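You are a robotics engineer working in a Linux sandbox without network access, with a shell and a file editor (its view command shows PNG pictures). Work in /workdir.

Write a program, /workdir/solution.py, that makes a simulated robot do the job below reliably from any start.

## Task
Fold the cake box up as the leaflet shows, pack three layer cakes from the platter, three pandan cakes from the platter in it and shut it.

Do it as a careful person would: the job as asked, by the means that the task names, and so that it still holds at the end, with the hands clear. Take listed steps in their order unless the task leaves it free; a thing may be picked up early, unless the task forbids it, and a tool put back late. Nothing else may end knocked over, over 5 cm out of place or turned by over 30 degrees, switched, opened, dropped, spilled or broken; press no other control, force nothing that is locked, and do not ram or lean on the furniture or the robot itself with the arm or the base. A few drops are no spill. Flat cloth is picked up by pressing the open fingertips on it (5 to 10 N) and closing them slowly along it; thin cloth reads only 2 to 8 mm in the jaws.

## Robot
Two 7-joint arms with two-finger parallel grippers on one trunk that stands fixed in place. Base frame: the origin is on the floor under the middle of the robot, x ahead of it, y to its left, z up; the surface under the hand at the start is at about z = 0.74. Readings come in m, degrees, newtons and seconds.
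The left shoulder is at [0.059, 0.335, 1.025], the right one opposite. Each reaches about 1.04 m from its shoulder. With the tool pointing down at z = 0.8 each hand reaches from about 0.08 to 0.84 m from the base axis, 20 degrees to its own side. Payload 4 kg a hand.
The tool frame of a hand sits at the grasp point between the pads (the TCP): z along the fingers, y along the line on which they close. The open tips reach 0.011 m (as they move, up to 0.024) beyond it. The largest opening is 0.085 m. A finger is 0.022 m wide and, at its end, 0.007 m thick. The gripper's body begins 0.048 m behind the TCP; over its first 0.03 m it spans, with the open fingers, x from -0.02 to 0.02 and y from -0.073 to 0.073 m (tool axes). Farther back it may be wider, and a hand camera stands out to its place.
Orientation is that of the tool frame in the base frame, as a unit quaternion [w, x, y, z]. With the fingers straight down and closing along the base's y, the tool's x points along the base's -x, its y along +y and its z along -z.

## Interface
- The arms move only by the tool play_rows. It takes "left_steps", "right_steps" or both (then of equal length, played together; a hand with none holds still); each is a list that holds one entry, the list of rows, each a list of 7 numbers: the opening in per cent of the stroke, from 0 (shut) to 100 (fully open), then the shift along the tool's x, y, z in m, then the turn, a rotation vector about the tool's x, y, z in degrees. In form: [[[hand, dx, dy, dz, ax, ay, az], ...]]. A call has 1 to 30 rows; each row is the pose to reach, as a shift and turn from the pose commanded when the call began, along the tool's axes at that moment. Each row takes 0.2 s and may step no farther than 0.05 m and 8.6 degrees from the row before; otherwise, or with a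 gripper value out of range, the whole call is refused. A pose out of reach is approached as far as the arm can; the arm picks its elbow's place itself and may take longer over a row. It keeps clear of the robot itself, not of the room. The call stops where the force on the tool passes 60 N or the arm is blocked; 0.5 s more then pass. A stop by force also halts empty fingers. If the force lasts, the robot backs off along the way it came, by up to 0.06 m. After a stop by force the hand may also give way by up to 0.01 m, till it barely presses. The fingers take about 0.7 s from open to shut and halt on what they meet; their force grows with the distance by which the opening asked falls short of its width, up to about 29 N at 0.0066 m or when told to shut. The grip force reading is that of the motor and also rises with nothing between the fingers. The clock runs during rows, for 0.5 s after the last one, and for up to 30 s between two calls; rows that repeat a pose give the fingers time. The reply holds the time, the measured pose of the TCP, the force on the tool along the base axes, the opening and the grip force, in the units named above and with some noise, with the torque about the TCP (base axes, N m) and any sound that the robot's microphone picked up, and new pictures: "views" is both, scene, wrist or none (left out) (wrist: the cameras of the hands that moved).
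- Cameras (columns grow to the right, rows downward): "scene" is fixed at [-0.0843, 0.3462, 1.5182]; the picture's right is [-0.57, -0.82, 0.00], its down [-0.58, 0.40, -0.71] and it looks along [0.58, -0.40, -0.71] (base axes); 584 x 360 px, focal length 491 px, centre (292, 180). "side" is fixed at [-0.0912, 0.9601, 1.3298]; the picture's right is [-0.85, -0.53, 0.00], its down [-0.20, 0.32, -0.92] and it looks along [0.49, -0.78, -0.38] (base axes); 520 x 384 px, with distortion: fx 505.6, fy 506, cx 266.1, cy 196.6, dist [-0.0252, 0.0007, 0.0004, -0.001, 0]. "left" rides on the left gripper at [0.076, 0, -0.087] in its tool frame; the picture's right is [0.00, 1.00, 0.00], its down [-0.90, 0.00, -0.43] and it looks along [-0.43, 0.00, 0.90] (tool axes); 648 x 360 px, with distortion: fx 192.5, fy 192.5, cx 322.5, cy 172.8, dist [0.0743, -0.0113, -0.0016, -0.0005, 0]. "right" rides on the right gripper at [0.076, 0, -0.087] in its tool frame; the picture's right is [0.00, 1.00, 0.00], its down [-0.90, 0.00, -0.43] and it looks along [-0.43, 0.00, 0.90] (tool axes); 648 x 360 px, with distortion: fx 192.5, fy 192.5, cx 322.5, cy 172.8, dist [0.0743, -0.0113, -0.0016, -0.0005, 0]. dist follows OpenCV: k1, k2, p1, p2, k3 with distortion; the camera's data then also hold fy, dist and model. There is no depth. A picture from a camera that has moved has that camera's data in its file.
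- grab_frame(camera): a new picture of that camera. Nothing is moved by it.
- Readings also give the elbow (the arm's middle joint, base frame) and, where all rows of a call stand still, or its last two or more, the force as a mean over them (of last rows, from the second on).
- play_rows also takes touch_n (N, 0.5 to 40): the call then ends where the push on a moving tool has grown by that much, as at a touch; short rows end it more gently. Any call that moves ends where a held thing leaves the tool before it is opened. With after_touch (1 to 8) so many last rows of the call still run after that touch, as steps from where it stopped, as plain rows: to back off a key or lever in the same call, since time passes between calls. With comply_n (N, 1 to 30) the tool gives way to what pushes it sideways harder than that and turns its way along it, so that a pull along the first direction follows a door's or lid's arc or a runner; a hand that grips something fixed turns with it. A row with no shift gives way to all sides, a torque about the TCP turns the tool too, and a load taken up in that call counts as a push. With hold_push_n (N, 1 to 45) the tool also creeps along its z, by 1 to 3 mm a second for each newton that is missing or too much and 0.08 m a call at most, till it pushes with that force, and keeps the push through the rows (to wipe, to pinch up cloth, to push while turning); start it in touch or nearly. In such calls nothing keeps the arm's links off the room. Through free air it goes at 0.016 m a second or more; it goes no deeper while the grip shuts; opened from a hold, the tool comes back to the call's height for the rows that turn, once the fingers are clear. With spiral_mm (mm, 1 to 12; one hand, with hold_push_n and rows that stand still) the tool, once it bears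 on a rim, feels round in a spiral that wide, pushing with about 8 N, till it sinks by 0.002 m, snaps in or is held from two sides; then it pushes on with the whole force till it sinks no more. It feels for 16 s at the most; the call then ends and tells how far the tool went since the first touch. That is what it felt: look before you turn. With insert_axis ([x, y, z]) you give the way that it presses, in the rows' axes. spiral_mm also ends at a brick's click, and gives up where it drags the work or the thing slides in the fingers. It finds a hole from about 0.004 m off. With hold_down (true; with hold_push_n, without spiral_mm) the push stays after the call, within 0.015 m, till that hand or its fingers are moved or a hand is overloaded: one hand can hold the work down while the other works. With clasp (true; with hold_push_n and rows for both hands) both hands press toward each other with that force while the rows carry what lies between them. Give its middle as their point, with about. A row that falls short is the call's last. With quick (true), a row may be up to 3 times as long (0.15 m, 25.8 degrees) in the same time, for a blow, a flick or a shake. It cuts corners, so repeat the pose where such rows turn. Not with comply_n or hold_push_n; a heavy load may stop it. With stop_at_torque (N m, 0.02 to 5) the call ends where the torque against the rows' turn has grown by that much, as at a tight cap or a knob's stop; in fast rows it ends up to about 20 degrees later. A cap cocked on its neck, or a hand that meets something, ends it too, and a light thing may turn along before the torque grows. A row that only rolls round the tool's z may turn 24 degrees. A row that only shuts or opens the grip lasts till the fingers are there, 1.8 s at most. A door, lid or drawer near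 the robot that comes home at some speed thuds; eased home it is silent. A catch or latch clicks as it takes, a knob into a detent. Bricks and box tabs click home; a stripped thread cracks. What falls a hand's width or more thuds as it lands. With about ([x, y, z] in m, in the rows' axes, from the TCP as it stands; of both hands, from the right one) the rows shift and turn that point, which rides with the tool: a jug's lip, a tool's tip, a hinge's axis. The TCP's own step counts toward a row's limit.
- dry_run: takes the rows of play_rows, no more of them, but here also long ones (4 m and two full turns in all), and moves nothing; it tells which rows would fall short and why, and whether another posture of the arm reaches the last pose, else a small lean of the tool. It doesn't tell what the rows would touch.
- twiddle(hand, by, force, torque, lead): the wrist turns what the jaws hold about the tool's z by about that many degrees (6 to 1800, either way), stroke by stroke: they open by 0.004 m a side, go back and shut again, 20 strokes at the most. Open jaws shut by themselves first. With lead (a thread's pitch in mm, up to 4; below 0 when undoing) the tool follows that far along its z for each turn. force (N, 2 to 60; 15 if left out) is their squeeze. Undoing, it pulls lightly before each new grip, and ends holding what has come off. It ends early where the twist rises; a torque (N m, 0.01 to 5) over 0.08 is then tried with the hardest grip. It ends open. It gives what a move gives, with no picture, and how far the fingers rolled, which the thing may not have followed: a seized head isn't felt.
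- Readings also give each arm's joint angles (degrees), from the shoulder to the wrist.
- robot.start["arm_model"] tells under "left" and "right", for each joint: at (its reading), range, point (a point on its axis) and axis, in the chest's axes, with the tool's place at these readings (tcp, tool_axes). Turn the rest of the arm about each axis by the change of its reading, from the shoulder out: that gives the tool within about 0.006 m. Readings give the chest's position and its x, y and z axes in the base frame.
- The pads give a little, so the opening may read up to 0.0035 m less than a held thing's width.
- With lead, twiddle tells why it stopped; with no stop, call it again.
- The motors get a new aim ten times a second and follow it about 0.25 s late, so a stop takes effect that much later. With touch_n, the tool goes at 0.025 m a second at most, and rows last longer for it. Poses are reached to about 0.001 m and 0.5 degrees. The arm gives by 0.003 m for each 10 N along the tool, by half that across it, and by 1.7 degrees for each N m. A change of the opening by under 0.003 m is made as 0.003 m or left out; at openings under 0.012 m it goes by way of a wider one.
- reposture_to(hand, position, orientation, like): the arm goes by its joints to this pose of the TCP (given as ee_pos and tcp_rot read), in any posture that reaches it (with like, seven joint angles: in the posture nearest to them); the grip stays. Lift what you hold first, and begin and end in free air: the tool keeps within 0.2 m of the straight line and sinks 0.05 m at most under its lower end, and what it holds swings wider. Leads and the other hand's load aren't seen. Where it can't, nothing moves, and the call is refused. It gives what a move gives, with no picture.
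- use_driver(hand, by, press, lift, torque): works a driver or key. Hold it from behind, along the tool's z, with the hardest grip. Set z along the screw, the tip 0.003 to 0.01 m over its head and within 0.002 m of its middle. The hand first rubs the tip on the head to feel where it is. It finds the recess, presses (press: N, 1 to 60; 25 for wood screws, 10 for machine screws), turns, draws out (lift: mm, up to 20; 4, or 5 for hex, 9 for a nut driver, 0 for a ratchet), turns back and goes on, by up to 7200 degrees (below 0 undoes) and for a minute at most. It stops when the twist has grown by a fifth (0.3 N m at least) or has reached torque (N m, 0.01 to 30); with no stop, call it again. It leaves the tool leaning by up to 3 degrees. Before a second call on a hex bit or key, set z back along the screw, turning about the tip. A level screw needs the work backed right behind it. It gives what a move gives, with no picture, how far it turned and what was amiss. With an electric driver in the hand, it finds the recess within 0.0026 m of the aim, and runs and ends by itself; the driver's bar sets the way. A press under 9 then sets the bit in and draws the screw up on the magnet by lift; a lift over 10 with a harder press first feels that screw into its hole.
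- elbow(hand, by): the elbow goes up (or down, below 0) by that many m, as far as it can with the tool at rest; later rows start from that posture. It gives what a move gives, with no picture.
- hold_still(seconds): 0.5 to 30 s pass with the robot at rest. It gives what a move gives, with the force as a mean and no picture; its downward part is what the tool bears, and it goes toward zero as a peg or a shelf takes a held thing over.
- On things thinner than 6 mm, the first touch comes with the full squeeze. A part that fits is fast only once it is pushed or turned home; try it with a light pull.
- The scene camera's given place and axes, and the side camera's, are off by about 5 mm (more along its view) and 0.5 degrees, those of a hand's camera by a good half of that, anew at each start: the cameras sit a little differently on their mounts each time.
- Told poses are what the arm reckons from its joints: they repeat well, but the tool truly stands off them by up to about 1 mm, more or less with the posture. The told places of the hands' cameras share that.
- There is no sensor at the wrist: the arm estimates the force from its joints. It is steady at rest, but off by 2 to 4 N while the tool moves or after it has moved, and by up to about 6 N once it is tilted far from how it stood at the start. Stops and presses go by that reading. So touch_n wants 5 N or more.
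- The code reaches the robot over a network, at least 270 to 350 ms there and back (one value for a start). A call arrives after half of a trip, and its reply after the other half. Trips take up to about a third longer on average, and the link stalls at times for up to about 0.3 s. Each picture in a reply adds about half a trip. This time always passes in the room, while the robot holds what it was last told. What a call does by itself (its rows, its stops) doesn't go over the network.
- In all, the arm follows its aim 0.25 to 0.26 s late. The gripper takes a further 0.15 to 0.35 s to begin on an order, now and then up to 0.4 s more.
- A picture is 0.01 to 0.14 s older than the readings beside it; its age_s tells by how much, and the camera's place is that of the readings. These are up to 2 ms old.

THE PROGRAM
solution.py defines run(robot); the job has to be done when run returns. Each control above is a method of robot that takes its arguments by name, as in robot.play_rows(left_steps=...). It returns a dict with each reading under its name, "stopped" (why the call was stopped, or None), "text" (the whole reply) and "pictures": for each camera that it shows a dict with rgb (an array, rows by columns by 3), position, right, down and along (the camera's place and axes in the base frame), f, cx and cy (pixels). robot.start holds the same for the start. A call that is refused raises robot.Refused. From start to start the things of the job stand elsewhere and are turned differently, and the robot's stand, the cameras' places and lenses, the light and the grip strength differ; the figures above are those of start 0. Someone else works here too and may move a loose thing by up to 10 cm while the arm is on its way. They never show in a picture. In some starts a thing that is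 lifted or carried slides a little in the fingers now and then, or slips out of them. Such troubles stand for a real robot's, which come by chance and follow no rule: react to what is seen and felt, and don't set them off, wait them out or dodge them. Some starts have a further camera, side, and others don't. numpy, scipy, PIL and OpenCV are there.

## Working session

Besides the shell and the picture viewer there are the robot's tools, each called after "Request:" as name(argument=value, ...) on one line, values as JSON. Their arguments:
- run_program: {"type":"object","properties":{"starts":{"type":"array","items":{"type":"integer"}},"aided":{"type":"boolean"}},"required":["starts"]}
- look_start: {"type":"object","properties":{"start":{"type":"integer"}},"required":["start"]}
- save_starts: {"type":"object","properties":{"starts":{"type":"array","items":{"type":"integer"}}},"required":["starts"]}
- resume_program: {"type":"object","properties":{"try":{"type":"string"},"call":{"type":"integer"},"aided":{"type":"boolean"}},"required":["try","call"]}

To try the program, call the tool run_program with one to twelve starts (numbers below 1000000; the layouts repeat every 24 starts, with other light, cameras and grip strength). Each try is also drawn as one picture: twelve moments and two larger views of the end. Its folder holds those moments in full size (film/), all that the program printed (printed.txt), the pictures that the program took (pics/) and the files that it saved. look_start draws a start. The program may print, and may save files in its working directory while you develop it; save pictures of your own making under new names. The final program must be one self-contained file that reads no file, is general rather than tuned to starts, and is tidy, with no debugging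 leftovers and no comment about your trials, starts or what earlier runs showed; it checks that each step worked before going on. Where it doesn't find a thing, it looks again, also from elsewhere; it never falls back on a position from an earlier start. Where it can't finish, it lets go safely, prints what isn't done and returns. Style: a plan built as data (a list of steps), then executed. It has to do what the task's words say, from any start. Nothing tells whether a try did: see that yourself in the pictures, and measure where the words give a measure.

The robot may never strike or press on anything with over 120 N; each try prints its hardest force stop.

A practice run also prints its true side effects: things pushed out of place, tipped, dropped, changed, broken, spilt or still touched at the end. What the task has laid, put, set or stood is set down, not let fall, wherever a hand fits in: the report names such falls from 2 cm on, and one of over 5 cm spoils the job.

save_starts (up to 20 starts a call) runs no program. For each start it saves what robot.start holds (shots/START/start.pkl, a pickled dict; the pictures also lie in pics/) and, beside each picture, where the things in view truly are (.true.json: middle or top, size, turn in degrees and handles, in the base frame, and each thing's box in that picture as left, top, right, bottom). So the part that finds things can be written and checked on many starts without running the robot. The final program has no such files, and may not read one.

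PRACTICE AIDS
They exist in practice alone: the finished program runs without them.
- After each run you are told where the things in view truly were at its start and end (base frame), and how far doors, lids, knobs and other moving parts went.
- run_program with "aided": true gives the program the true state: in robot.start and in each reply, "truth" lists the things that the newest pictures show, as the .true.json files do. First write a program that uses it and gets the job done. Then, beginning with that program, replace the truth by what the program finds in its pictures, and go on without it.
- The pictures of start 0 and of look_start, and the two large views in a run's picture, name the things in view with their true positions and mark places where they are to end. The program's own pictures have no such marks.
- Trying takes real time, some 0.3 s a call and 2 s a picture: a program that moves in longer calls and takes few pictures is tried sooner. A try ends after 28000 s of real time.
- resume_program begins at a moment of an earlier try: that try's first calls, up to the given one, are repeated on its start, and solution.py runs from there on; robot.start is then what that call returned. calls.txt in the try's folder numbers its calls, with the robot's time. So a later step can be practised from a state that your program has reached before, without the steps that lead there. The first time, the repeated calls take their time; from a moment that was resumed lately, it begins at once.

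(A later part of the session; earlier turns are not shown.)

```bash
RIGHT_SIDE = Edge('right side', (91.5, -20), (1, 0), 49, 'left', (1, 0), 19, (0, -20), (-40, -20), 172)
LEFT_SIDE = Edge('left side', (-91.5, -20), (-1, 0), 49, 'right', (-1, 0), 19, (5, -20), (45, -20), 172)
INNER_WALL = Edge('inner wall', (0, -129), (0, -1), 49, 'left', (0, 1), 15, (0, 15), None, None)
RIGHT_WING = Edge('right wing', (87.3, 203), (1, 0), 41.2, 'right', (-1, 0), 18, (-25, 200), (-60, 200), 172)
LEFT_WING = Edge('left wing', (-87.3, 203), (-1, 0), 41.2, 'right', (-1, 0), 18, (10, 200), (50, 200), 172)
FLAP = Edge('flap', (0, 268), (0, 1), 39, 'right', (0, 1), 23, (0, 160), (0, 155), 130)


def other(hand):
    return HANDS[1 - HANDS.index(hand)]


def holding(box, hand, at, z=3, force=0, along=(0, 0), lean=28):
    """Shut fingers that press the card on the table, the hand leaning toward its own arm."""
    return box.poke((*at, z), (0, 0, -1), (0, lean if hand == 'right' else -lean), (0, 1), (*along, -force))


def pinching(box, z, width, x=0):
    """The left hand astride the finished front wall."""
    return box.pose((x, -73, z), (x / 4, 0), (1, 0), width)


def slide_blank(job, attempt):
    """Drag the flat blank under both hands to where both arms can work on it."""
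    arms, goal = job.arms, job.flat_place()

    def fingers(box, z, force=0):
        return dict(left=box.pose((0, -105, z), (0, -12), (1, 0), push=(0, 0, -force)),
                    right=box.pose((0, 160, z), (0, 12), (-1, 0), push=(0, 0, -force)))
    box = job.approach(lambda box: fingers(box, 35))
    arms.go(**fingers(box, 10))
    arms.go(step=4, **fingers(box, 4, 10))
    arms.go(step=20, spin=4, **fingers(goal, 4, 10))
    arms.go(**fingers(goal, 30))
    job.box = goal


def edge_pose(box, edge, reach, z, force=0, down=0, lean=0):
    """The flank of the open fingers at reach from a panel's crease, pushing toward it."""
    out = np.array(edge.out, float)
    return box.pose((*(edge.hinge + out * reach), z), out * lean, edge.cam, 38, (-11 * np.sign(out @ edge.cam), 0),
                    (*(-out * force), -down))


def edge_arc(box, edge, angle, force, below):
    """The same, on the free edge of a panel that stands at angle."""
    return edge_pose(box, edge, edge.length * cos(angle) - force / 20, edge.length * sin(angle) - below, force)


def raise_edge(edge, job, attempt):
    """Start the fold of a flat panel: one hand holds the blank, the other pushes the cut edge up."""
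    arms, hand, holder = job.arms, edge.hand, other(edge.hand)
    length, force = edge.length, edge.force + 3 * attempt
    box = job.approach(lambda box: {hand: edge_pose(box, edge, length + 8, 65), holder: holding(box, holder, edge.hold, 65)})
    arms.go(**{hand: edge_pose(box, edge, length + 8, 10), holder: holding(box, holder, edge.hold, 10)})
    arms.go(step=4, **{hand: edge_pose(box, edge, length + 8, -1), holder: holding(box, holder, edge.hold)})
    grip = arms.tip(holder)
    arms.go(step=5, **{holder: holding(box, holder, edge.hold, force=20)})
    arms.bear(holder, np.array([0, 0, -42.0]), keep=True)

    def moved():
        return Frame(*(box.origin + arms.tip(holder) - grip)[:2], box.yaw)
    arms.go(step=4, **{hand: [edge_pose(moved(), edge, length, -1), edge_arc(moved(), edge, 0, force, 1)]})
    arms.bear(hand, box.R @ [*(-force * np.array(edge.out)), 0], rise=18)
    arms.go(step=5, **{hand: [edge_arc(moved(), edge, 15, 4, 1), edge_pose(moved(), edge, length + 10, 10)]})
    arms.settle(hand)
    at = moved()
    arms.go(step=4, **{hand: [edge_pose(at, edge, length + 10, -1), edge_pose(at, edge, length, -1),
                              edge_arc(at, edge, 8, force - 2, 6), edge_arc(at, edge, 25, force - 2, 6),
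                              edge_arc(at, edge, 40, force * 0.6, 7), edge_arc(at, edge, 55, force * 0.45, 8)]})
    arms.go(step=10, **{hand: edge_pose(at, edge, length + 6, 25)})
    job.box = moved()
    arms.go(step=10, **{holder: holding(job.box, holder, edge.hold, 15)})
    arms.settle(holder)


def fold_edge(edge, job, attempt):
    """Fold a raised panel far over, so that it springs back to about a right angle."""
    arms, hand, holder = job.arms, edge.hand, other(edge.hand)
    box = job.approach(lambda box: {hand: edge_pose(box, edge, edge.length + 6, 65),
                                    holder: holding(box, holder, edge.fold_hold, 65)})
    radius = edge.length - 10

    def hold(force=0):
        return holding(box, holder, edge.fold_hold, force=28, along=np.array(edge.out) * force)

    def over(angle, down=0):
        return edge_pose(box, edge, radius * cos(angle) + 1.5 * sin(angle), 1.5 + radius * sin(angle) - 1.5 * cos(angle),
                         6 * sin(angle), down, np.clip((angle - 90) / 3, 0, 12) * (angle < 145))
    arms.go(**{hand: edge_pose(box, edge, edge.length + 6, 10), holder: holding(box, holder, edge.fold_hold, 10)})
    arms.go(step=5, **{hand: edge_arc(box, edge, 20, 0, 10), holder: hold()})
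    arms.go(step=6, **{hand: [edge_arc(box, edge, 40, 6, 10), edge_arc(box, edge, 55, 8, 10), edge_arc(box, edge, 75, 6, 10),
                              over(90), over(105), over(118), over(min(edge.fold_to, 135))], holder: hold(3)})
    if edge.fold_to > 135:
        arms.go(step=5, **{hand: [over(150), over(162)] + [over(edge.fold_to, 14)] * 3, holder: hold()})
    arms.go(step=12, **{hand: [over(a) for a in (150, 120, 100) if a < edge.fold_to]
                        + [edge_pose(box, edge, 22, edge.length - 8)]})
    arms.go(step=10, **{holder: holding(box, holder, edge.fold_hold, 10)})


def floor_hold(box, hand, z=7.4, force=0):
    """Both open fingers on the floor, the hand leaning toward its own arm."""
    end = 1 if hand == 'right' else -1
    return box.pose((0, end * 23, z), (0, end * 25), (0, 1), 60, push=(0, 0, -force))


def fold_ear(side, end, job, attempt):
    """Sweep an ear round with one finger, then squeeze it flat against its side wall."""
    arms, hand = job.arms, 'right' if end > 0 else 'left'
    holder = other(hand)

    def finger(box, x, y, z, width):
        return box.pose((side * (x + width / 2), end * y, z), (0, end * 15), (0, -end), width)

    def sweeping(angle):
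        normal = np.array([cos(angle), sin(angle)])
        x, y = np.array([94 - 36 * sin(angle), 73 + 36 * cos(angle)]) + normal * (1.5 + np.abs(normal) @ [6, 10])
        return finger(box, x + 6, y - 4, 20, np.clip(angle * 0.8, 0, 55))
    box = job.approach(lambda box: {hand: finger(box, 120, 105, 75, 0), holder: floor_hold(box, holder, 75)})
    arms.go(**{hand: finger(box, 120, 105, 20, 0), holder: floor_hold(box, holder, 15)})
    arms.go(step=4, **{holder: floor_hold(box, holder, force=24)})
    arms.go(step=8, **{hand: [sweeping(a) for a in (0, 20, 40, 60, 80, 100, 120, 135)]})
    arms.go(step=8, **{hand: [finger(box, 70, 38, 20, 35)] * 2 + [finger(box, 75, 36, 20, 22)] * 2
                       + [finger(box, 80, 36, 20, 13)] * 3})
    arms.go(step=12, **{hand: [finger(box, 72, 36, 20, 24)] * 2 + [finger(box, 60, 36, 20, 36)] * 2
                        + [finger(box, 44, 36, 20, 50)] * 3 + [finger(box, 44, 40, 45, 50), finger(box, 50, 50, 75, 55)]})
    arms.go(step=8, **{holder: floor_hold(box, holder, 15)})


def roll_front(job, attempt):
    """Crease the wall top by laying the inner wall over flat on the front wall."""
    arms = job.arms

    def behind(box, y, z, force=0):
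        return box.poke((55, y, z), (0, 1, 0), (6, -16), (1, 0), (0, force, 0))

    def rolling(angle, radius, force):
        normal = np.array([0, sin(angle), cos(angle)])
        spot = np.array([55, -125.5, 1.5]) + 7 * np.array([0, -cos(angle * 0.4), sin(angle * 0.4)]) \
            + radius * np.array([0, -cos(angle), sin(angle)]) - 1.5 * normal
        return box.poke(spot, normal, (6, -16), (1, 0), normal * force)

    def wall_hold(box, z=3, force=0):
        return holding(box, 'right', (-5, -92), z, force, lean=12)
    box = job.approach(lambda box: dict(left=behind(box, -186, 65), right=wall_hold(box, 65)))
    arms.go(step=20, left=behind(box, -186, 10), right=wall_hold(box, 10))
    arms.go(step=5, right=wall_hold(box, force=30))
    arms.go(step=6, left=[behind(box, -168, 12, 4), behind(box, -160, 20, 7), rolling(70, 30, 7), rolling(85, 32, 6),
                          rolling(100, 32, 6)])
    arms.go(step=12, left=behind(box, -165, 30))
    arms.go(step=20, right=[wall_hold(box, 10), wall_hold(box, 60), floor_hold(box, 'right', 60), floor_hold(box, 'right', 15)])
    arms.go(step=5, right=floor_hold(box, 'right', force=30))
    arms.go(step=6, left=[rolling(85, 36, 3), rolling(105, 32, 6), rolling(125, 29, 6), rolling(145, 27, 7),
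                          rolling(165, 26, 8)] + [rolling(184, 26, 16)] * 3)
    arms.go(step=12, left=[rolling(150, 30, 0), rolling(110, 34, 0), behind(box, -150, 35)], right=floor_hold(box, 'right', 15))


def raise_front(job, attempt):
    """Push the front wall up by its rolled edge until it meets the ears."""
    arms = job.arms

    def behind(box, y, z, force=0):
        return box.pose((20, y - 13.5, z), (4, 0), (1, 0), push=(0, force, 0))

    def arc(angle, force, below):
        return behind(box, -76.5 - 52 * cos(angle) + 4 * sin(angle) - 1.5, 52 * sin(angle) - below, force)
    box = job.approach(lambda box: dict(left=behind(box, -150, 70), right=floor_hold(box, 'right', 70)))
    arms.go(step=20, left=behind(box, -150, 10), right=floor_hold(box, 'right', 15))
    arms.go(step=5, left=behind(box, -140, 0), right=floor_hold(box, 'right', force=35))
    arms.go(step=5, left=[arc(0, 12 + 2 * attempt, 0), arc(15, 12 + 2 * attempt, 3), arc(30, 10, 6), arc(45, 7, 9),
                          arc(60, 5, 12), arc(75, 5, 14), behind(box, -84, 36, 6)])
    arms.go(step=12, left=behind(box, -120, 30), right=floor_hold(box, 'right', 15))


def lock_front(job, attempt):
    """Turn the inner wall down between the jaws and press its tabs into their slots."""
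    arms = job.arms

    def jaws(box, y, z, width, lean=0, force=0):
        return box.pose((40, y, z), (12, -lean), (1, 0), width, (0, width / 2), (0, force, 0))

    def top(z, force=0, lean=3):
        return box.pose((-60, -71, z), (-18, lean), (0, 1), push=(0, 0, -force))

    def hold(box, z, force=0):
        return box.pose((-25, 40, z), (-8, 22), (0, 1), push=(0, 0, -force))
    box = job.approach(lambda box: dict(left=jaws(box, -122, 90, 85), right=hold(box, 70)))
    arms.go(step=20, left=jaws(box, -122, 26, 85), right=hold(box, 15))
    arms.go(step=5, right=hold(box, 8, 30))
    arms.go(step=6, left=[jaws(box, -100, 30, 80), jaws(box, -88, 38, 75, 10, 3), jaws(box, -79, 41, 72, 28, 4)])
    arms.go(left=[jaws(box, -79, 41, w, 28, 4) for w in (66, 60, 54, 48, 44, 44)])
    arms.go(step=4, spin=4, left=[jaws(box, -79, 38, 42, 14, 4), jaws(box, -79, 34, 40, 0, 4), jaws(box, -79, 29, 35, 0, 4),
                                  jaws(box, -79, 24, 29, 0, 4), jaws(box, -79, 21, 23, 0, 3), jaws(box, -78.5, 20, 18, 0, 2)])
    arms.go(left=[jaws(box, -76, 20, 10)] * 2 + [jaws(box, -73.5, 20, 0)] * 4)
    arms.go(step=25, right=[hold(box, 15), hold(box, 75), top(75), top(64)])
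    arms.go(step=5, right=top(55, 35))
    arms.go(step=8, left=[jaws(box, -73.5, 20, 0)] + [jaws(box, -88, 20, 30)] * 4)
    arms.go(step=5, spin=4, right=[top(56, 5), top(54, 10, 16)] + [top(50, 42, 16)] * 3)
    arms.go(step=10, right=top(65, 0, 16))


def slide_tray(x, job, attempt):
    """Carry the tray along the table by its front wall, to x and up to the platter."""
    arms, goal = job.arms, job.tray_place(x)
    box = job.approach(lambda box: dict(left=pinching(box, 70, 45)))
    job.pinch(pinching(box, 22, 45))
    arms.go(step=15, spin=3, left=pinching(goal, 22, 0))
    arms.go(left=[pinching(goal, 22, 36)] * 4)
    job.box = goal


def lid_point(wall, lid, along, flap=0, down=0):
    """A point (y, z) on the outside of the lid or its flap, and the outward normal there."""
    slope = wall + lid
    normal = np.array([sin(slope + flap), -cos(slope + flap)])
    point = np.array([76.5 + 48.8 * cos(wall) + along * cos(slope) + down * cos(slope + flap),
                      1.5 + 48.8 * sin(wall) + along * sin(slope) + down * sin(slope + flap)])
    return point + 1.5 * normal, normal


def lift_lid(job, attempt):
    """Tip the tray so that a finger gets under the lid, and fold the back wall up."""
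    arms = job.arms

    def tipped(angle, width=0):
        pose, Q, pivot = pinching(box, 22, width, 30), turn(box.R[:, 0], angle), box.point((0, -78, 0))
        return Pose(pivot + Q @ (pose.p - pivot), Q @ pose.R, width)

    def under(box, wall, lid, lean, force=0, back=0):
        end, normal = lid_point(wall, lid, 144.2)
        way = np.array([sin(lean), cos(lean)] if wall + lid + lean < 90 else [cos(wall + lid), sin(wall + lid)])
        y, z = end - 16 * way
        return box.pose((-30, y + back, z), (0, lean), (0, 1), 0, (-11, 0), (0, *(-force * normal)))
    box = job.approach(lambda box: dict(left=pinching(box, 70, 45, 30), right=raised(under(box, 11, 0, 35, back=40), 50)))
    job.pinch(pinching(box, 22, 45, 30))
    arms.go(spin=3, left=tipped(14), right=under(box, 11, 0, 35, back=40))
    arms.go(step=15, right=under(box, 11, 0, 35))
    arms.go(spin=3, left=tipped(0))
    arms.go(step=15, right=[under(box, *a, 1.5) for a in ((20, 2, 35), (30, 4, 35), (42, 6, 35), (55, 8, 35), (68, 10, 28),
                                                          (80, 12, 20), (90, 14, 14))])
    arms.go(step=20, right=[under(box, *a) for a in ((75, 10, 20), (60, 8, 25), (45, 5, 25), (30, 0, 25))]
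            + [under(box, 30, 0, 20, back=45), raised(under(box, 30, 0, 10, back=45), 110)])
    arms.go(left=[pinching(box, 22, 36, 30)] * 4)


def shut_lid(job, attempt):
    """One hand swings the lid over, the other backs the tray and then tucks the flap in."""
    arms = job.arms

    def backing(box, y, z, lean=40):
        return box.pose((0, y, z), (0, -lean), (0, 1), 60, (11, 0))

    def swinging(box, wall, lid, along, lean, back=0):
        (y, z), normal = lid_point(wall, lid, along)
        return box.poke((0, y + back, z), (0, *-normal), (0, lean), (-1, 0), (0, *(-1.5 * normal)))

    def pressing(slope, lean, width=60, down=2, forward=0):
        return box.pose((0, 21, 52 + 55.5 * np.tan(np.radians(slope))), (0, lean), (-1, 0), width, (0, -width / 2),
                        (0, -forward, -down))

    def tucking(slope, flap, down=26, force=6, out=0):
        point, normal = lid_point(88, 92 - slope, 142.7, flap, down)
        return box.pose((0, *(point + normal * out)), (0, -10), (0, 1), 60, (11, 0), (0, *(-normal * force)))
    box = job.approach(lambda box: dict(left=backing(box, -100, 90), right=raised(swinging(box, 30, 0, 134, 25, 45), 110)))
    arms.go(step=25, left=[backing(box, -100, 42), backing(box, -79, 42)],
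            right=[swinging(box, 30, 0, 134, 25, 45), swinging(box, 30, 0, 134, 28, 10)])
    arms.go(step=12, right=[swinging(box, *a) for a in ((36, 0, 134, 30), (50, 4, 133, 30), (65, 9, 131, 28), (80, 12, 126, 25),
                                                        (89, 16, 118, 22), (90, 30, 104, 20), (90, 42, 90, 20),
                                                        (90, 54, 76, 20), (90, 65, 62, 20))])
    arms.go(right=[pressing(25, 20, w) for w in (0, 13, 26, 38, 50, 60, 60)])
    arms.go(step=20, right=pressing(25, 35), left=[backing(box, -100, 50), backing(box, -100, 95, 25), tucking(25, 75, 26, 0, 15)])
    arms.go(step=5, left=tucking(25, 75, 26, 0))
    course = ((24, 85, 26), (22, 95, 26), (20, 104, 26), (16, 103, 26), (13, 100, 24))
    arms.go(step=4, left=[tucking(*a) for a in course], right=[pressing(a[0], 35, down=3, forward=4) for a in course])
    arms.go(step=5, left=backing(box, -90, 62, 10), right=pressing(8, 35, down=4))
    arms.go(step=4, right=[pressing(1, 35, down=6 + 4 * attempt)] * 2)
    arms.go(step=15, right=pressing(12, 35, down=0))
E
cat > d_plan.py <<'E'


# ---------------------------------------------------------------- the job

class Job:
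    """What is known of the things on the table, and the moves that all steps share."""

    def __init__(self, robot):
        self.arms = Arms(robot)
        self.eyes = Eyes(self.arms)
        self.box = None
        self.angles = {}
        self.platter = None

    def clear_y(self, x, half_width):
        """The least y of the platter within a strip of the table."""
        rim = self.platter[np.abs(self.platter[:, 0] - x) < half_width]
        return rim[:, 1].min() if len(rim) else np.inf

    def flat_place(self):
        x, y = FLAT_PLACE
        return Frame(x, min(y, self.clear_y(x, 0.05) - 0.228, self.clear_y(x, 0.16) - 0.2), 180)

    def tray_place(self, x):
        return Frame(x, min(0.0, self.clear_y(x, 0.12) - 0.1), 180)

    def park(self):
        """Lift both hands off the work and take them to where they see the whole box."""
        arms = self.arms
        arms.go(**{h: raised(aim, max(0, 130 - (aim.p[2] - TABLE) * 1000)) for h, aim in arms.aim.items()})
        arms.travel(left=self.box.pose((25, -150, 235), cam=(1, 0)), right=self.box.pose((-25, 185, 235), cam=(-1, 0)))
        arms.tidy_elbows()

    def look(self):
        self.park()
        self.box, self.angles = self.eyes.box(self.box, self.angles)

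    def approach(self, poses):
        """Take the hands to poses(box) and return the box once it is seen to lie there still."""
        self.arms.travel(**poses(self.box))
        return self.box

    def pinch(self, pose):
        """Shut the left hand on the finished front wall."""
        self.arms.go(step=20, left=pose)
        self.arms.go(left=[pose._replace(width=0)] * 4)
        if not 7 < self.arms.measured('left').width < 12.5:
            self.arms.go(left=[pose] * 4)
            raise Trouble('the front wall is not between the jaws')


def lies_at(place, job):
    distance, angle = job.box.off(place(job))
    return distance < 9 and angle < 3


def stands(panel, least, job):
    return job.angles[panel] >= least


def front_locked(job):
    return job.angles['front wall'] > 84 and job.angles['inner wall'] > 168


def lid_shut(job):
    return job.angles['back wall'] > 80 and job.angles['back wall'] + job.angles['lid'] > 175


Step = namedtuple('Step', 'name act done tries', defaults=(3,))


def panel_steps(edge, least):
    return [Step(f'raise the {edge.panel}', partial(raise_edge, edge), partial(stands, edge.panel, 18), 4),
            Step(f'fold the {edge.panel}', partial(fold_edge, edge), partial(stands, edge.panel, least))]


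def ear_step(side, end):
    panel = f"{'right' if side > 0 else 'left'} {'back' if end > 0 else 'front'} ear"
    return Step(f'fold the {panel} in', partial(fold_ear, side, end), partial(stands, panel, 78))


def tray_step(x):
    return Step('move the tray', partial(slide_tray, x), partial(lies_at, lambda job: job.tray_place(x)))


PLAN = [
    Step('lay the blank ready', slide_blank, partial(lies_at, Job.flat_place), 5),
    *panel_steps(RIGHT_SIDE, 84),
    *panel_steps(LEFT_SIDE, 84),
    ear_step(1, 1), ear_step(-1, 1), ear_step(1, -1), ear_step(-1, -1),
    Step('raise the inner wall', partial(raise_edge, INNER_WALL), partial(stands, 'inner wall', 15), 4),
    Step('roll the wall top', roll_front, partial(stands, 'inner wall', 85)),
    Step('raise the front wall', raise_front, partial(stands, 'front wall', 35)),
    Step('lock the front wall', lock_front, front_locked),
    tray_step(NEAR_WING_X),
    *panel_steps(RIGHT_WING, 87),
    tray_step(LID_WORK_X),
    *panel_steps(LEFT_WING, 87),
    *panel_steps(FLAP, 55),
    Step('lift the lid', lift_lid, partial(stands, 'back wall', 28)),
    Step('shut the lid', shut_lid, lid_shut),
]


def carry_out(step, job):
    """Work at a step until it is seen to be done."""
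    for attempt in range(step.tries):
        if step.done(job):
            return True
        try:
            step.act(job, attempt)
        except Trouble as trouble:
            print(f'{step.name}: {trouble}')
        job.look()
    return step.done(job)


def run(robot):
    job = Job(robot)
    job.eyes.survey(job)
    job.look()
    for number, step in enumerate(PLAN):
        if not carry_out(step, job):
            print('Not done:', '; '.join(s.name for s in PLAN[number:]))
            return
E
cat > b_truth.py <<'E'

NAMES={'right lid wing':'right wing','left lid wing':'left wing','lid flap':'flap'}
class Eyes:
    def __init__(s,arms): s.arms=arms; s.T={}
    def grab(s):
        pics={}
        for h in HANDS:
            r=s.arms.robot.grab_frame(camera=h); pics[h]=r['pictures'][h]; s.take(r)
        return pics
    def take(s,r):
        for t in r.get('truth') or []: s.T[NAMES.get(t['name'][9:],t['name'][9:]) if 'now' in t else t['name']]=t
    def survey(s,job):
        s.take(s.arms.robot.start)
        if 'platter' not in s.T:
            s.arms.travel(left=Frame(0.42,0.15,180).pose((0,0,260))); s.grab()
        t=s.T['platter']; F=Frame(*t['centre'][:2],t['yaw']); k=np.linspace(-1,1,40)
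        job.platter=np.array([F.point((75*a,120*b,0)) for u in k for a,b in((u,1),(u,-1),(1,u),(-1,u))])
        job.box,job.angles=s.state()
    def state(s):
        b=s.T['cake box']; A={n:0. for n in SHORT}; A.update({n:t['now'] for n,t in s.T.items() if 'now' in t}); A['inner wall']+=A['wall top']
        return Frame(*b['centre'][:2],b['yaw']),A
    def box(s,box,angles):
        s.pics=s.grab(); return s.state()
E
cat > z_dev.py <<'E'

# ======== development only
import sys,pickle,os
SHORT={'front wall':'FW','wall top':'TOP','inner wall':'IW','right side':'RS','left side':'LS','right front ear':'RFE','left front ear':'LFE','right back ear':'RBE','left back ear':'LBE','back wall':'BW','lid':'LID','right wing':'RW','left wing':'LW','flap':'FL'}
_N={'right lid wing':'right wing','left lid wing':'left wing','lid flap':'flap'}
class Spy:
    def __init__(s,robot):
        s.r=robot; s.start=robot.start; s.Refused=getattr(robot,'Refused',Exception); s.n=0; s.A={}; s.job=None; s.f=open('log.txt','w'); s.T={}; s.pics=[]
        if 'arm_model' not in s.start: s.start=dict(s.start,arm_model=MODEL0)
    def say(s,*a): print(*a,file=s.f,flush=True)
    def __getattr__(s,name):
        def call(**k):
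            r=getattr(s.r,name)(**k); s.n+=1
            fr=sys._getframe(1)
            while fr.f_back and isinstance(fr.f_locals.get('self'),Arms): fr=fr.f_back
            A={}
            for t in r.get('truth') or []:
                if 'now' in t: A[SHORT[_N.get(t['name'][9:],t['name'][9:])]]=t['now']
                if t['name']=='cake box': s.T['box']=t
            ch=' '.join(f'{n}={v:.0f}' for n,v in A.items() if abs(v-s.A.get(n,0))>1.2); s.A.update({n:v for n,v in A.items() if abs(v-s.A.get(n,0))>1.2}); s.T.update(A)
            B=s.job.box if s.job and s.job.box else Frame(0,0,0); b=s.T.get('box'); o=''
            if b and name!='grab_frame': o='(%.0f %.0f %.0f %.0f t%d)'%(*B.local(b['centre']),wrap(b['yaw']-B.yaw),b['tilt'])
            F=' '.join(h[0]+','.join('%.0f'%v for v in np.array(r[h+'_wrist_force'])@B.R) for h in HANDS if h+'_wrist_force' in r and np.linalg.norm(r[h+'_wrist_force'])>4.5)
            snd=[l for l in r['text'].split('\n') if 'heard' in l or 'short' in l]
            if name!='grab_frame':
                pickle.dump((s.n,{k:v for k,v in r.items() if k!='pictures'}),open('log.pkl','ab'))
                if fr.f_code.co_name not in('park',) or ch or F or snd or r['stopped'] or name!='play_rows': s.say(s.n,f'{fr.f_code.co_name}:{fr.f_lineno}'+('' if name=='play_rows' else ' '+name),ch,o,F,*snd,r['stopped'] or '')
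            else:
                cam=k['camera']; p=dict(r['pictures'][cam]); p['rgb']=cv2.imencode('.png',p['rgb'])[1]
                pickle.dump(dict(n=s.n,cam=cam,pic=p,step=getattr(s,'step',''),who=fr.f_code.co_name,truth=r.get('truth'),all=dict(s.T),aim=dict((h,tuple(a)) for h,a in s.job.arms.aim.items())),open('views.pkl','ab'))
                if ch: s.say(s.n,'  ',ch)
            return r
        return call
_run=run; _carry=carry_out; _Job=Job; SPY=None
class Job(_Job):
    def __init__(s,robot): _Job.__init__(s,robot); SPY.job=s
def carry_out(step,job):
    SPY.step=step.name; SPY.say('##',step.name)
    ok=_carry(step,job); SPY.say('   ->',ok,'%.3f %.3f %.1f'%(job.box.x,job.box.y,job.box.yaw%360),' '.join(f'{SHORT[n]}={v:.0f}' for n,v in job.angles.items() if abs(v)>2),'elb',np.round(job.arms.reply['right_elbow'],2)); return ok
def run(robot):
    global SPY,PLAN
    SPY=Spy(robot); names=[s.name for s in PLAN]
    PLAN=PLAN[names.index(FROM) if FROM else 0:names.index(UPTO)+1 if UPTO else None]
    try: _run(SPY)
    except Trouble as e: print('TROUBLE',e)
E
cd /workdir; python3 - <<'E'
import re
m=re.search(r'^MODEL=(.*)$',open('lib1.py').read(),re.M).group(1)
open('src/z_dev.py','a').write('MODEL0='+m+'\n')
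E
cat > mk.sh <<'E'
#!/bin/bash
# usage: mk.sh eyes FROM UPTO
cd /workdir; cat src/a_base.py src/b_$1.py src/c_steps.py src/d_plan.py src/z_dev.py > solution.py; echo "FROM='$2'; UPTO='$3'" >> solution.py
E
chmod +x mk.sh; ./mk.sh truth
cat > mock2.py <<'E'
"""offline check of reach and hand gaps: every step once, at the ideal box places"""
import sys,pickle,json,glob,os,numpy as np
from kin import Kin
src=open('/workdir/solution.py').read(); exec(compile(src,'/workdir/solution.py','exec'))
class M:
    def __init__(s,st):
        s.start=st; s.st=dict(st); s.t=0; s.n=0; s.K={h:Kin(st,h) for h in HANDS}; s.worst={}
    def play_rows(s,**k):
        s.n+=1; fr=sys._getframe(1)
        while fr.f_back and isinstance(fr.f_locals.get('self'),Arms): fr=fr.f_back
        tag=f'{fr.f_code.co_name}:{fr.f_lineno}'; PP={}
        for h in HANDS:
            w,x,y,z=s.st[h+'_tcp_rot']; R=Rotation.from_quat([x,y,z,w]).as_matrix(); p=np.array(s.st[h+'_ee_pos'])
            if h+'_steps' not in k: PP[h]=[Pose(p,R,s.st[h+'_width']*1000)]*30; continue
            rows=np.array(k[h+'_steps'][0]); assert len(rows)<=30; n=len(rows)
            d=np.diff(np.vstack([np.zeros(7),rows]),axis=0); assert np.linalg.norm(d[:,1:4],axis=1).max()<=0.0501,tag
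            Q=Rotation.from_rotvec(np.vstack([np.zeros(3),rows[:,4:]]),degrees=True); assert np.degrees((Q[:-1].inv()*Q[1:]).magnitude()).max()<=8.6,tag
            PP[h]=[Pose(p+R@r[1:4],R@Rotation.from_rotvec(r[4:],degrees=True).as_matrix(),r[0]*0.85) for r in rows]
            for P in PP[h]:
                W=P.p-P.R[:,2]*0.3095; D=np.linalg.norm(W-[0.059,0.335*(1 if h=='left' else -1),1.025])
                if D>0.715: s.note(tag,h+' far',D)
                if D<0.258: s.note(tag,h+' near',-D)
                C,r=hand_balls(P); s.lf=max(getattr(s,'lf',(0,''))[0:2],((C[:,0]+r*1.15-(C[:,2]-0.74)*0.577).max(),tag)); s.wall=min(getattr(s,'wall',(0,'')),((C[:,1]-r).min(),tag))
            P=PP[h][-1]; q=Rotation.from_matrix(P.R).as_quat(); s.st[h+'_ee_pos']=P.p; s.st[h+'_tcp_rot']=[q[3],*q[:3]]; s.st[h+'_width']=P.width/1000
            s.st[h+'_joint angles']=s.K[h].ik(P.p,P.R,s.st[h+'_joint angles'])[0]
            if 'hold_push_n' in k: s.fix=h
        G=min(hand_gap(a,b) for a,b in zip(PP['left'][:n],PP['right'][:n]))
        if G<0.006: s.note(tag,'gap',-G)
        s.t+=n*0.2+0.8; s.st['stopped']=None; return dict(s.st)
    def note(s,tag,k,v): s.worst[tag,k]=max(s.worst.get((tag,k),-9),v)
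    def __getattr__(s,n):
        if n in('lf','wall'): raise AttributeError
        return lambda **k: dict(s.st)
def bear(self,hand,force,rise=0,keep=False): self.go(**{hand:raised(self.aim[hand],rise)})
Arms.bear=bear; _Job.pinch=lambda s,pose: s.arms.go(left=[pose,pose._replace(width=0)])
Arms.tip=lambda s,h: np.zeros(3)
for n in map(int,sys.argv[1:]):
    st=pickle.load(open(f'/workdir/shots/{n}/start.pkl','rb')); T={}
    for f in glob.glob(f'/workdir/shots/{n}/pics/*.true.json'):
        for t in json.load(open(f))['things']: T[t['name']]=t
    m=M(st); job=_Job(m); t=T['platter']; F=Frame(*t['centre'][:2],t['yaw']); k=np.linspace(-1,1,40)
    job.platter=np.array([F.point((75*a,120*b,0)) for u in k for a,b in((u,1),(u,-1),(1,u),(-1,u))]); job.box=Frame(*T['cake box']['centre'][:2],T['cake box']['yaw']); job.park()
    job.approach=lambda poses: (job.arms.travel(**poses(job.box)),job.box)[1]
    for step in PLAN:
        if 'pack' in step.name: continue
        try: step.act(job,0); job.park()
        except Trouble as e:
            import traceback; print('  ',step.name,e,[f.lineno for f in traceback.extract_tb(e.__traceback__)][1:3]); job.park()
    print(n,'flat y %.3f tray y %.3f calls %d time %d'%(job.flat_place().y,job.tray_place(0.478).y,m.n,m.t),'leaf %.3f %s wall %.3f %s'%(*m.lf,*m.wall))
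    print('    ','; '.join(f'{t} {k} {abs(v)*1000 if k!="gap" else -v*1000:.0f}' for (t,k),v in m.worst.items()))
E
python3 mock2.py 0 21 3
```

```text
   fold the right wing the hands would touch [385, 208]
0 flat y -0.160 tray y -0.012 calls 231 time 539 leaf 0.638 raise_edge:358 wall -0.574 <lambda>:43
     park:598 gap 5
21 flat y -0.327 tray y -0.227 calls 234 time 551 leaf 0.638 raise_edge:358 wall -0.785 lift_lid:526
     park:598 left far 776; <lambda>:43 left far 784; fold_edge:385 left far 785; fold_edge:386 left far 715; raise_edge:345 left far 760; raise_edge:346 left far 759; raise_edge:348 left far 759; raise_edge:349 left far 759; raise_edge:363 left far 759; park:597 left far 788; fold_edge:380 left far 781; fold_edge:381 left far 785; fold_edge:382 left far 785; fold_edge:385 gap -2; fold_edge:386 gap -1; fold_edge:388 left far 784
3 flat y -0.160 tray y 0.000 calls 234 time 546 leaf 0.638 raise_edge:358 wall -0.558 <lambda>:43
     fold_edge:385 gap -3; fold_edge:386 gap -2; fold_edge:382 gap 4
```

```bash
cd /workdir; ls; ls src; cat mk.sh; cat src/a_base.py
```

```text
e1.py
e_sq.py
fit.py
geo.py
kin.py
lib0.py
lib1.py
lib1_048.py
mk.sh
mock.py
mock2.py
pics
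rect.py
runs
shots
solution.py
src
st.py
st_038.py
st_043.py
st_048.py
start0
v
a_base.py
b_truth.py
c_steps.py
d_plan.py
z_dev.py
#!/bin/bash
# usage: mk.sh eyes FROM UPTO
cd /workdir; cat src/a_base.py src/b_$1.py src/c_steps.py src/d_plan.py src/z_dev.py > solution.py; echo "FROM='$2'; UPTO='$3'" >> solution.py
"""Fold the cake box, pack three layer cakes and three pandan cakes into it and shut it.

Poses on the box are given in its own frame, in mm: the origin lies on the table under the middle of
the floor, x points to the right side wall, y to the lid and z up.
"""
import re
from collections import namedtuple
from functools import partial

import cv2
import numpy as np
from scipy.spatial.transform import Rotation

HANDS = ('left', 'right')
TABLE = 0.74
STROKE = 85.0


class Trouble(Exception):
    """A step could not be carried through."""


# ---------------------------------------------------------------- geometry

def cos(degrees):
    return np.cos(np.radians(degrees))


def sin(degrees):
    return np.sin(np.radians(degrees))


def wrap(degrees, period=360):
    return (degrees + period / 2) % period - period / 2


def unit(v):
    v = np.asarray(v, float)
    return v / np.linalg.norm(v)


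def turn(axis, degrees):
    return Rotation.from_rotvec(unit(axis) * degrees, degrees=True).as_matrix()


def tool_axes(lean, cam):
    """Tool pointing down, its body leaning by (x, y) degrees and its camera on the side cam."""
    z = -unit([*np.tan(np.radians(lean)), 1])
    x = np.array([*cam, 0.0])
    x = unit(x - z * (x @ z))
    return np.stack([x, np.cross(z, x), z], 1)


def tip_reach(width):
    """How far the fingertips reach beyond the TCP (m) at this opening (mm)."""
    return np.sqrt(0.05715 ** 2 - (width / 2000 - 0.0049) ** 2) - 0.0326 + 0.0006 * width / STROKE


Pose = namedtuple('Pose', 'p R width push', defaults=(None,))


class Frame:
    """A place and heading on the table."""

    def __init__(self, x, y, yaw):
        self.x, self.y, self.yaw = x, y, yaw
        self.origin = np.array([x, y, TABLE])
        self.R = turn((0, 0, 1), yaw)

    def point(self, mm):
        return self.origin + np.asarray(mm, float) @ self.R.T / 1000

    def local(self, point):
        return (np.asarray(point) - self.origin) @ self.R * 1000

    def off(self, other):
        """Distance (mm) and turn (degrees) to another frame."""
        return np.linalg.norm(self.origin - other.origin) * 1000, abs(wrap(self.yaw - other.yaw))

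    def pose(self, point, lean=(0, 0), cam=(1, 0), width=0, spot=(0, 0), push=None):
        """Pose that puts the spot (tool x, y) of the fingertips on point and pushes there (N)."""
        R = self.R @ tool_axes(lean, cam)
        p = self.point(point) - R @ [spot[0] / 1000, spot[1] / 1000, tip_reach(width)]
        return Pose(p, R, width, None if push is None else self.R @ np.asarray(push, float))

    def poke(self, point, toward, lean, cam, push=None):
        """Pose that puts the corner of the shut fingers that is foremost along toward on point."""
        corners = np.array([(a * u, b * v, w) for u, v, w in ((11, 7, 0), (8, 13.5, -5.5))
                            for a in (1, -1) for b in (1, -1)]) @ tool_axes(lean, cam).T
        reach = corners @ np.asarray(toward, float)
        corner = corners[reach > reach.max() - 0.3].mean(0)
        return self.pose(np.asarray(point) - corner, lean, cam, push=push)


def raised(pose, mm):
    return Pose(pose.p + [0, 0, mm / 1000], pose.R, pose.width)


# ---------------------------------------------------------------- arms

JOINT_STIFFNESS = np.array([940.0] * 4 + [350.0] * 3)
GREATEST_OFFSET = 0.028
TWIST_MIDDLE = {'left': -90, 'right': 60}


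def swing_twist(hand, R):
    """An orientation as its lean and its turn about the vertical, within the wrist's range."""
    axis = np.cross([0, 0, 1], -R[:, 2])
    size = np.linalg.norm(axis)
    swing = axis / max(size, 1e-9) * np.degrees(np.arctan2(size, -R[2, 2]))
    x = Rotation.from_rotvec(-swing, degrees=True).apply(R[:, 0])
    twist = np.degrees(np.arctan2(x[1], x[0]))
    return np.array([swing[0], swing[1], TWIST_MIDDLE[hand] + wrap(twist - TWIST_MIDDLE[hand])])


def from_swing_twist(a):
    swing = Rotation.from_rotvec([a[0], a[1], 0], degrees=True).as_matrix()
    return swing @ turn((0, 0, 1), a[2]) @ np.diag([1.0, -1, -1])


def hand_balls(pose):
    """Balls (centres, radii) that cover a gripper, its camera and the wrist."""
    half, tip = pose.width / 2, tip_reach(pose.width) * 1000
    balls = [(0, 0, -85, 38), (0, 0, -125, 42), (0, 0, -170, 47), (0, 0, -220, 47), (0, 0, -270, 50),
             (0, 0, -310, 60), (-46, 0, -88, 24), (78, 0, -95, 27)]
    for s in (1, -1):
        balls += [(0, s * (half + 5), tip - 9, 11), (0, s * (half + 5), tip - 27, 11),
                  (0, s * (half + 18), tip - 48, 17), (0, s * (50 + half / 5), -62, 17)]
    balls = np.array(balls) / 1000
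    return pose.p + balls[:, :3] @ pose.R.T, balls[:, 3]


def hand_gap(left, right):
    (a, ra), (b, rb) = hand_balls(left), hand_balls(right)
    return (np.linalg.norm(a[:, None] - b[None], axis=2) - ra[:, None] - rb[None]).min()


class Arms:
    """Moves the hands through poses in the base frame."""

    def __init__(self, robot):
        self.robot = robot
        self.reply = robot.start
        self.model = robot.start['arm_model']
        self.aim = {h: self.measured(h) for h in HANDS}

    def measured(self, hand):
        w, x, y, z = self.reply[hand + '_tcp_rot']
        return Pose(np.array(self.reply[hand + '_ee_pos'], float), Rotation.from_quat([x, y, z, w]).as_matrix(),
                    min(self.reply[hand + '_width'] * 1000, STROKE))

    def tip(self, hand):
        pose = self.measured(hand)
        return pose.p + pose.R[:, 2] * tip_reach(pose.width)

    def force(self, hand):
        return np.array(self.reply[hand + '_wrist_force'], float)

    def give(self, hand, force, R):
        """Shift and turn by which the arm yields when its fingertips exert this force."""
        model = self.model[hand]
        change = np.radians(np.array(self.reply[hand + '_joint angles']) - model['at'])
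        Q, t, points, axes = np.eye(3), np.zeros(3), [], []
        for axis, point, angle in zip(np.array(model['axis']), np.array(model['point']), change):
            points.append(Q @ point + t)
            axes.append(Q @ axis)
            step = Rotation.from_rotvec(axis * angle).as_matrix()
            t, Q = t + Q @ (point - step @ point), Q @ step
        J = np.vstack([np.cross(axes, Q @ model['tcp'] + t - np.array(points)).T, np.array(axes).T])
        yielded = J @ (J.T @ np.r_[force, np.cross(R[:, 2] * 0.02, force)] / JOINT_STIFFNESS)
        yielded[:3] += R[:, 2] * (R[:, 2] @ force) * 0.0003
        return yielded

    def command(self, hand, pose):
        """The pose to ask for, so that the arm stands at pose while it exerts pose.push."""
        if pose.push is None:
            return pose
        d = self.give(hand, pose.push, pose.R)
        d *= min(1, GREATEST_OFFSET / max(np.linalg.norm(d[:3]), 1e-9))
        return Pose(pose.p + d[:3], Rotation.from_rotvec(d[3:]).as_matrix() @ pose.R, pose.width)

    def path(self, ways, step, spin):
        """Both hands' poses row by row, along their lists of waypoints."""
        at, rows = dict(self.aim), []
        for k in range(max(map(len, ways.values()))):
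            to = {h: way[min(k, len(way) - 1)] for h, way in ways.items()}
            ends = {h: (swing_twist(h, at[h].R), swing_twist(h, to[h].R)) for h in to}
            count = max(max(np.linalg.norm(to[h].p - at[h].p) * 1000 / step,
                            (np.linalg.norm((b - a)[:2]) + abs(b - a)[2]) / spin) for h, (a, b) in ends.items())
            count = max(1, int(np.ceil(count - 1e-6)))
            for s in np.arange(1, count + 1) / count:
                rows.append({**at, **{h: Pose(at[h].p + (to[h].p - at[h].p) * s, from_swing_twist(a + (b - a) * s),
                                              to[h].width) for h, (a, b) in ends.items()}})
            at.update(to)
        return rows

    def rows(self, hand, poses):
        aim = self.aim[hand]
        return [[[float(v) for v in (pose.width / STROKE * 100, *(aim.R.T @ (pose.p - aim.p)),
                                     *Rotation.from_matrix(aim.R.T @ pose.R).as_rotvec(degrees=True))]
                 for pose in poses]]

    def go(self, step=45, spin=8, **ways):
        """Move one hand or both through waypoints, by at most step (mm) and spin (degrees) a row."""
        ways = {h: [self.command(h, w) for w in (way if isinstance(way, list) else [way])] for h, way in ways.items()}
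        rows = self.path(ways, step, spin)
        if min(hand_gap(**row) for row in rows) < min(-0.004, hand_gap(**self.aim)):
            raise Trouble('the hands would touch')
        while rows:
            count = 1
            while count < min(30, len(rows)) and all(np.trace(self.aim[h].R.T @ rows[count][h].R) > -0.7 for h in ways):
                count += 1
            self.reply = self.robot.play_rows(**{h + '_steps': self.rows(h, [r[h] for r in rows[:count]]) for h in ways})
            self.aim.update(rows[count - 1])
            why = self.reply['stopped']
            if why:
                for h in HANDS:
                    self.aim[h] = self.measured(h)._replace(width=self.aim[h].width)
                if 'left the tool' not in why:
                    raise Trouble(why)
                row = re.search(r'row (\d+)', why)
                rest = rows[(int(row.group(1)) if row else count) - 1:]
                rows, count = self.path({h: [r[h] for r in rest] for h in HANDS}, step, spin), 0
                ways = dict.fromkeys(HANDS)
            rows = rows[count:]
        for h in ways:
            if np.linalg.norm(self.measured(h).p - self.aim[h].p) > GREATEST_OFFSET + 0.008:
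                self.settle(h)
                raise Trouble(f'the {h} hand fell short')

    def travel(self, **goals):
        """Go through free air, one hand after the other where they would come close otherwise."""
        routes = [{h: [goal] for h, goal in goals.items()}]
        routes += [{h: [goal if h == first else self.aim[h], goal] for h, goal in goals.items()} for first in goals]
        gaps = [min(min(hand_gap(**row) for row in self.path(route, 45, 8)), 0.02) for route in routes]
        self.go(**routes[int(np.argmax(gaps))])

    def bear(self, hand, force, rise=0, keep=False):
        """Push with force under the robot's own force control, rising by so many mm meanwhile."""
        aim = self.aim[hand]
        shift = self.give(hand, force, aim.R)[:3]
        poses = [aim] * 7 + [raised(aim, mm) for mm in np.arange(2, rise + 1, 2)]
        self.reply = self.robot.play_rows(**{hand + '_steps': self.rows(hand, poses)}, hold_down=keep,
                                          hold_push_n=float(force @ unit(shift)),
                                          insert_axis=[float(v) for v in aim.R.T @ unit(shift)])
        self.aim[hand] = aim._replace(p=self.measured(hand).p + shift)
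        if self.reply['stopped']:
            self.settle(hand)
            raise Trouble(self.reply['stopped'])

    def settle(self, hand):
        """Take the place where an unloaded hand stands as its aim."""
        self.aim[hand] = self.aim[hand]._replace(p=self.measured(hand).p)

    def tidy_elbows(self):
        """Raise an elbow that has swung out toward the room."""
        for hand in HANDS:
            if abs(self.reply[hand + '_elbow'][1]) > 0.5 and self.reply[hand + '_elbow'][2] < 1.36:
                self.reply = self.robot.elbow(hand=hand, by=0.3)
```

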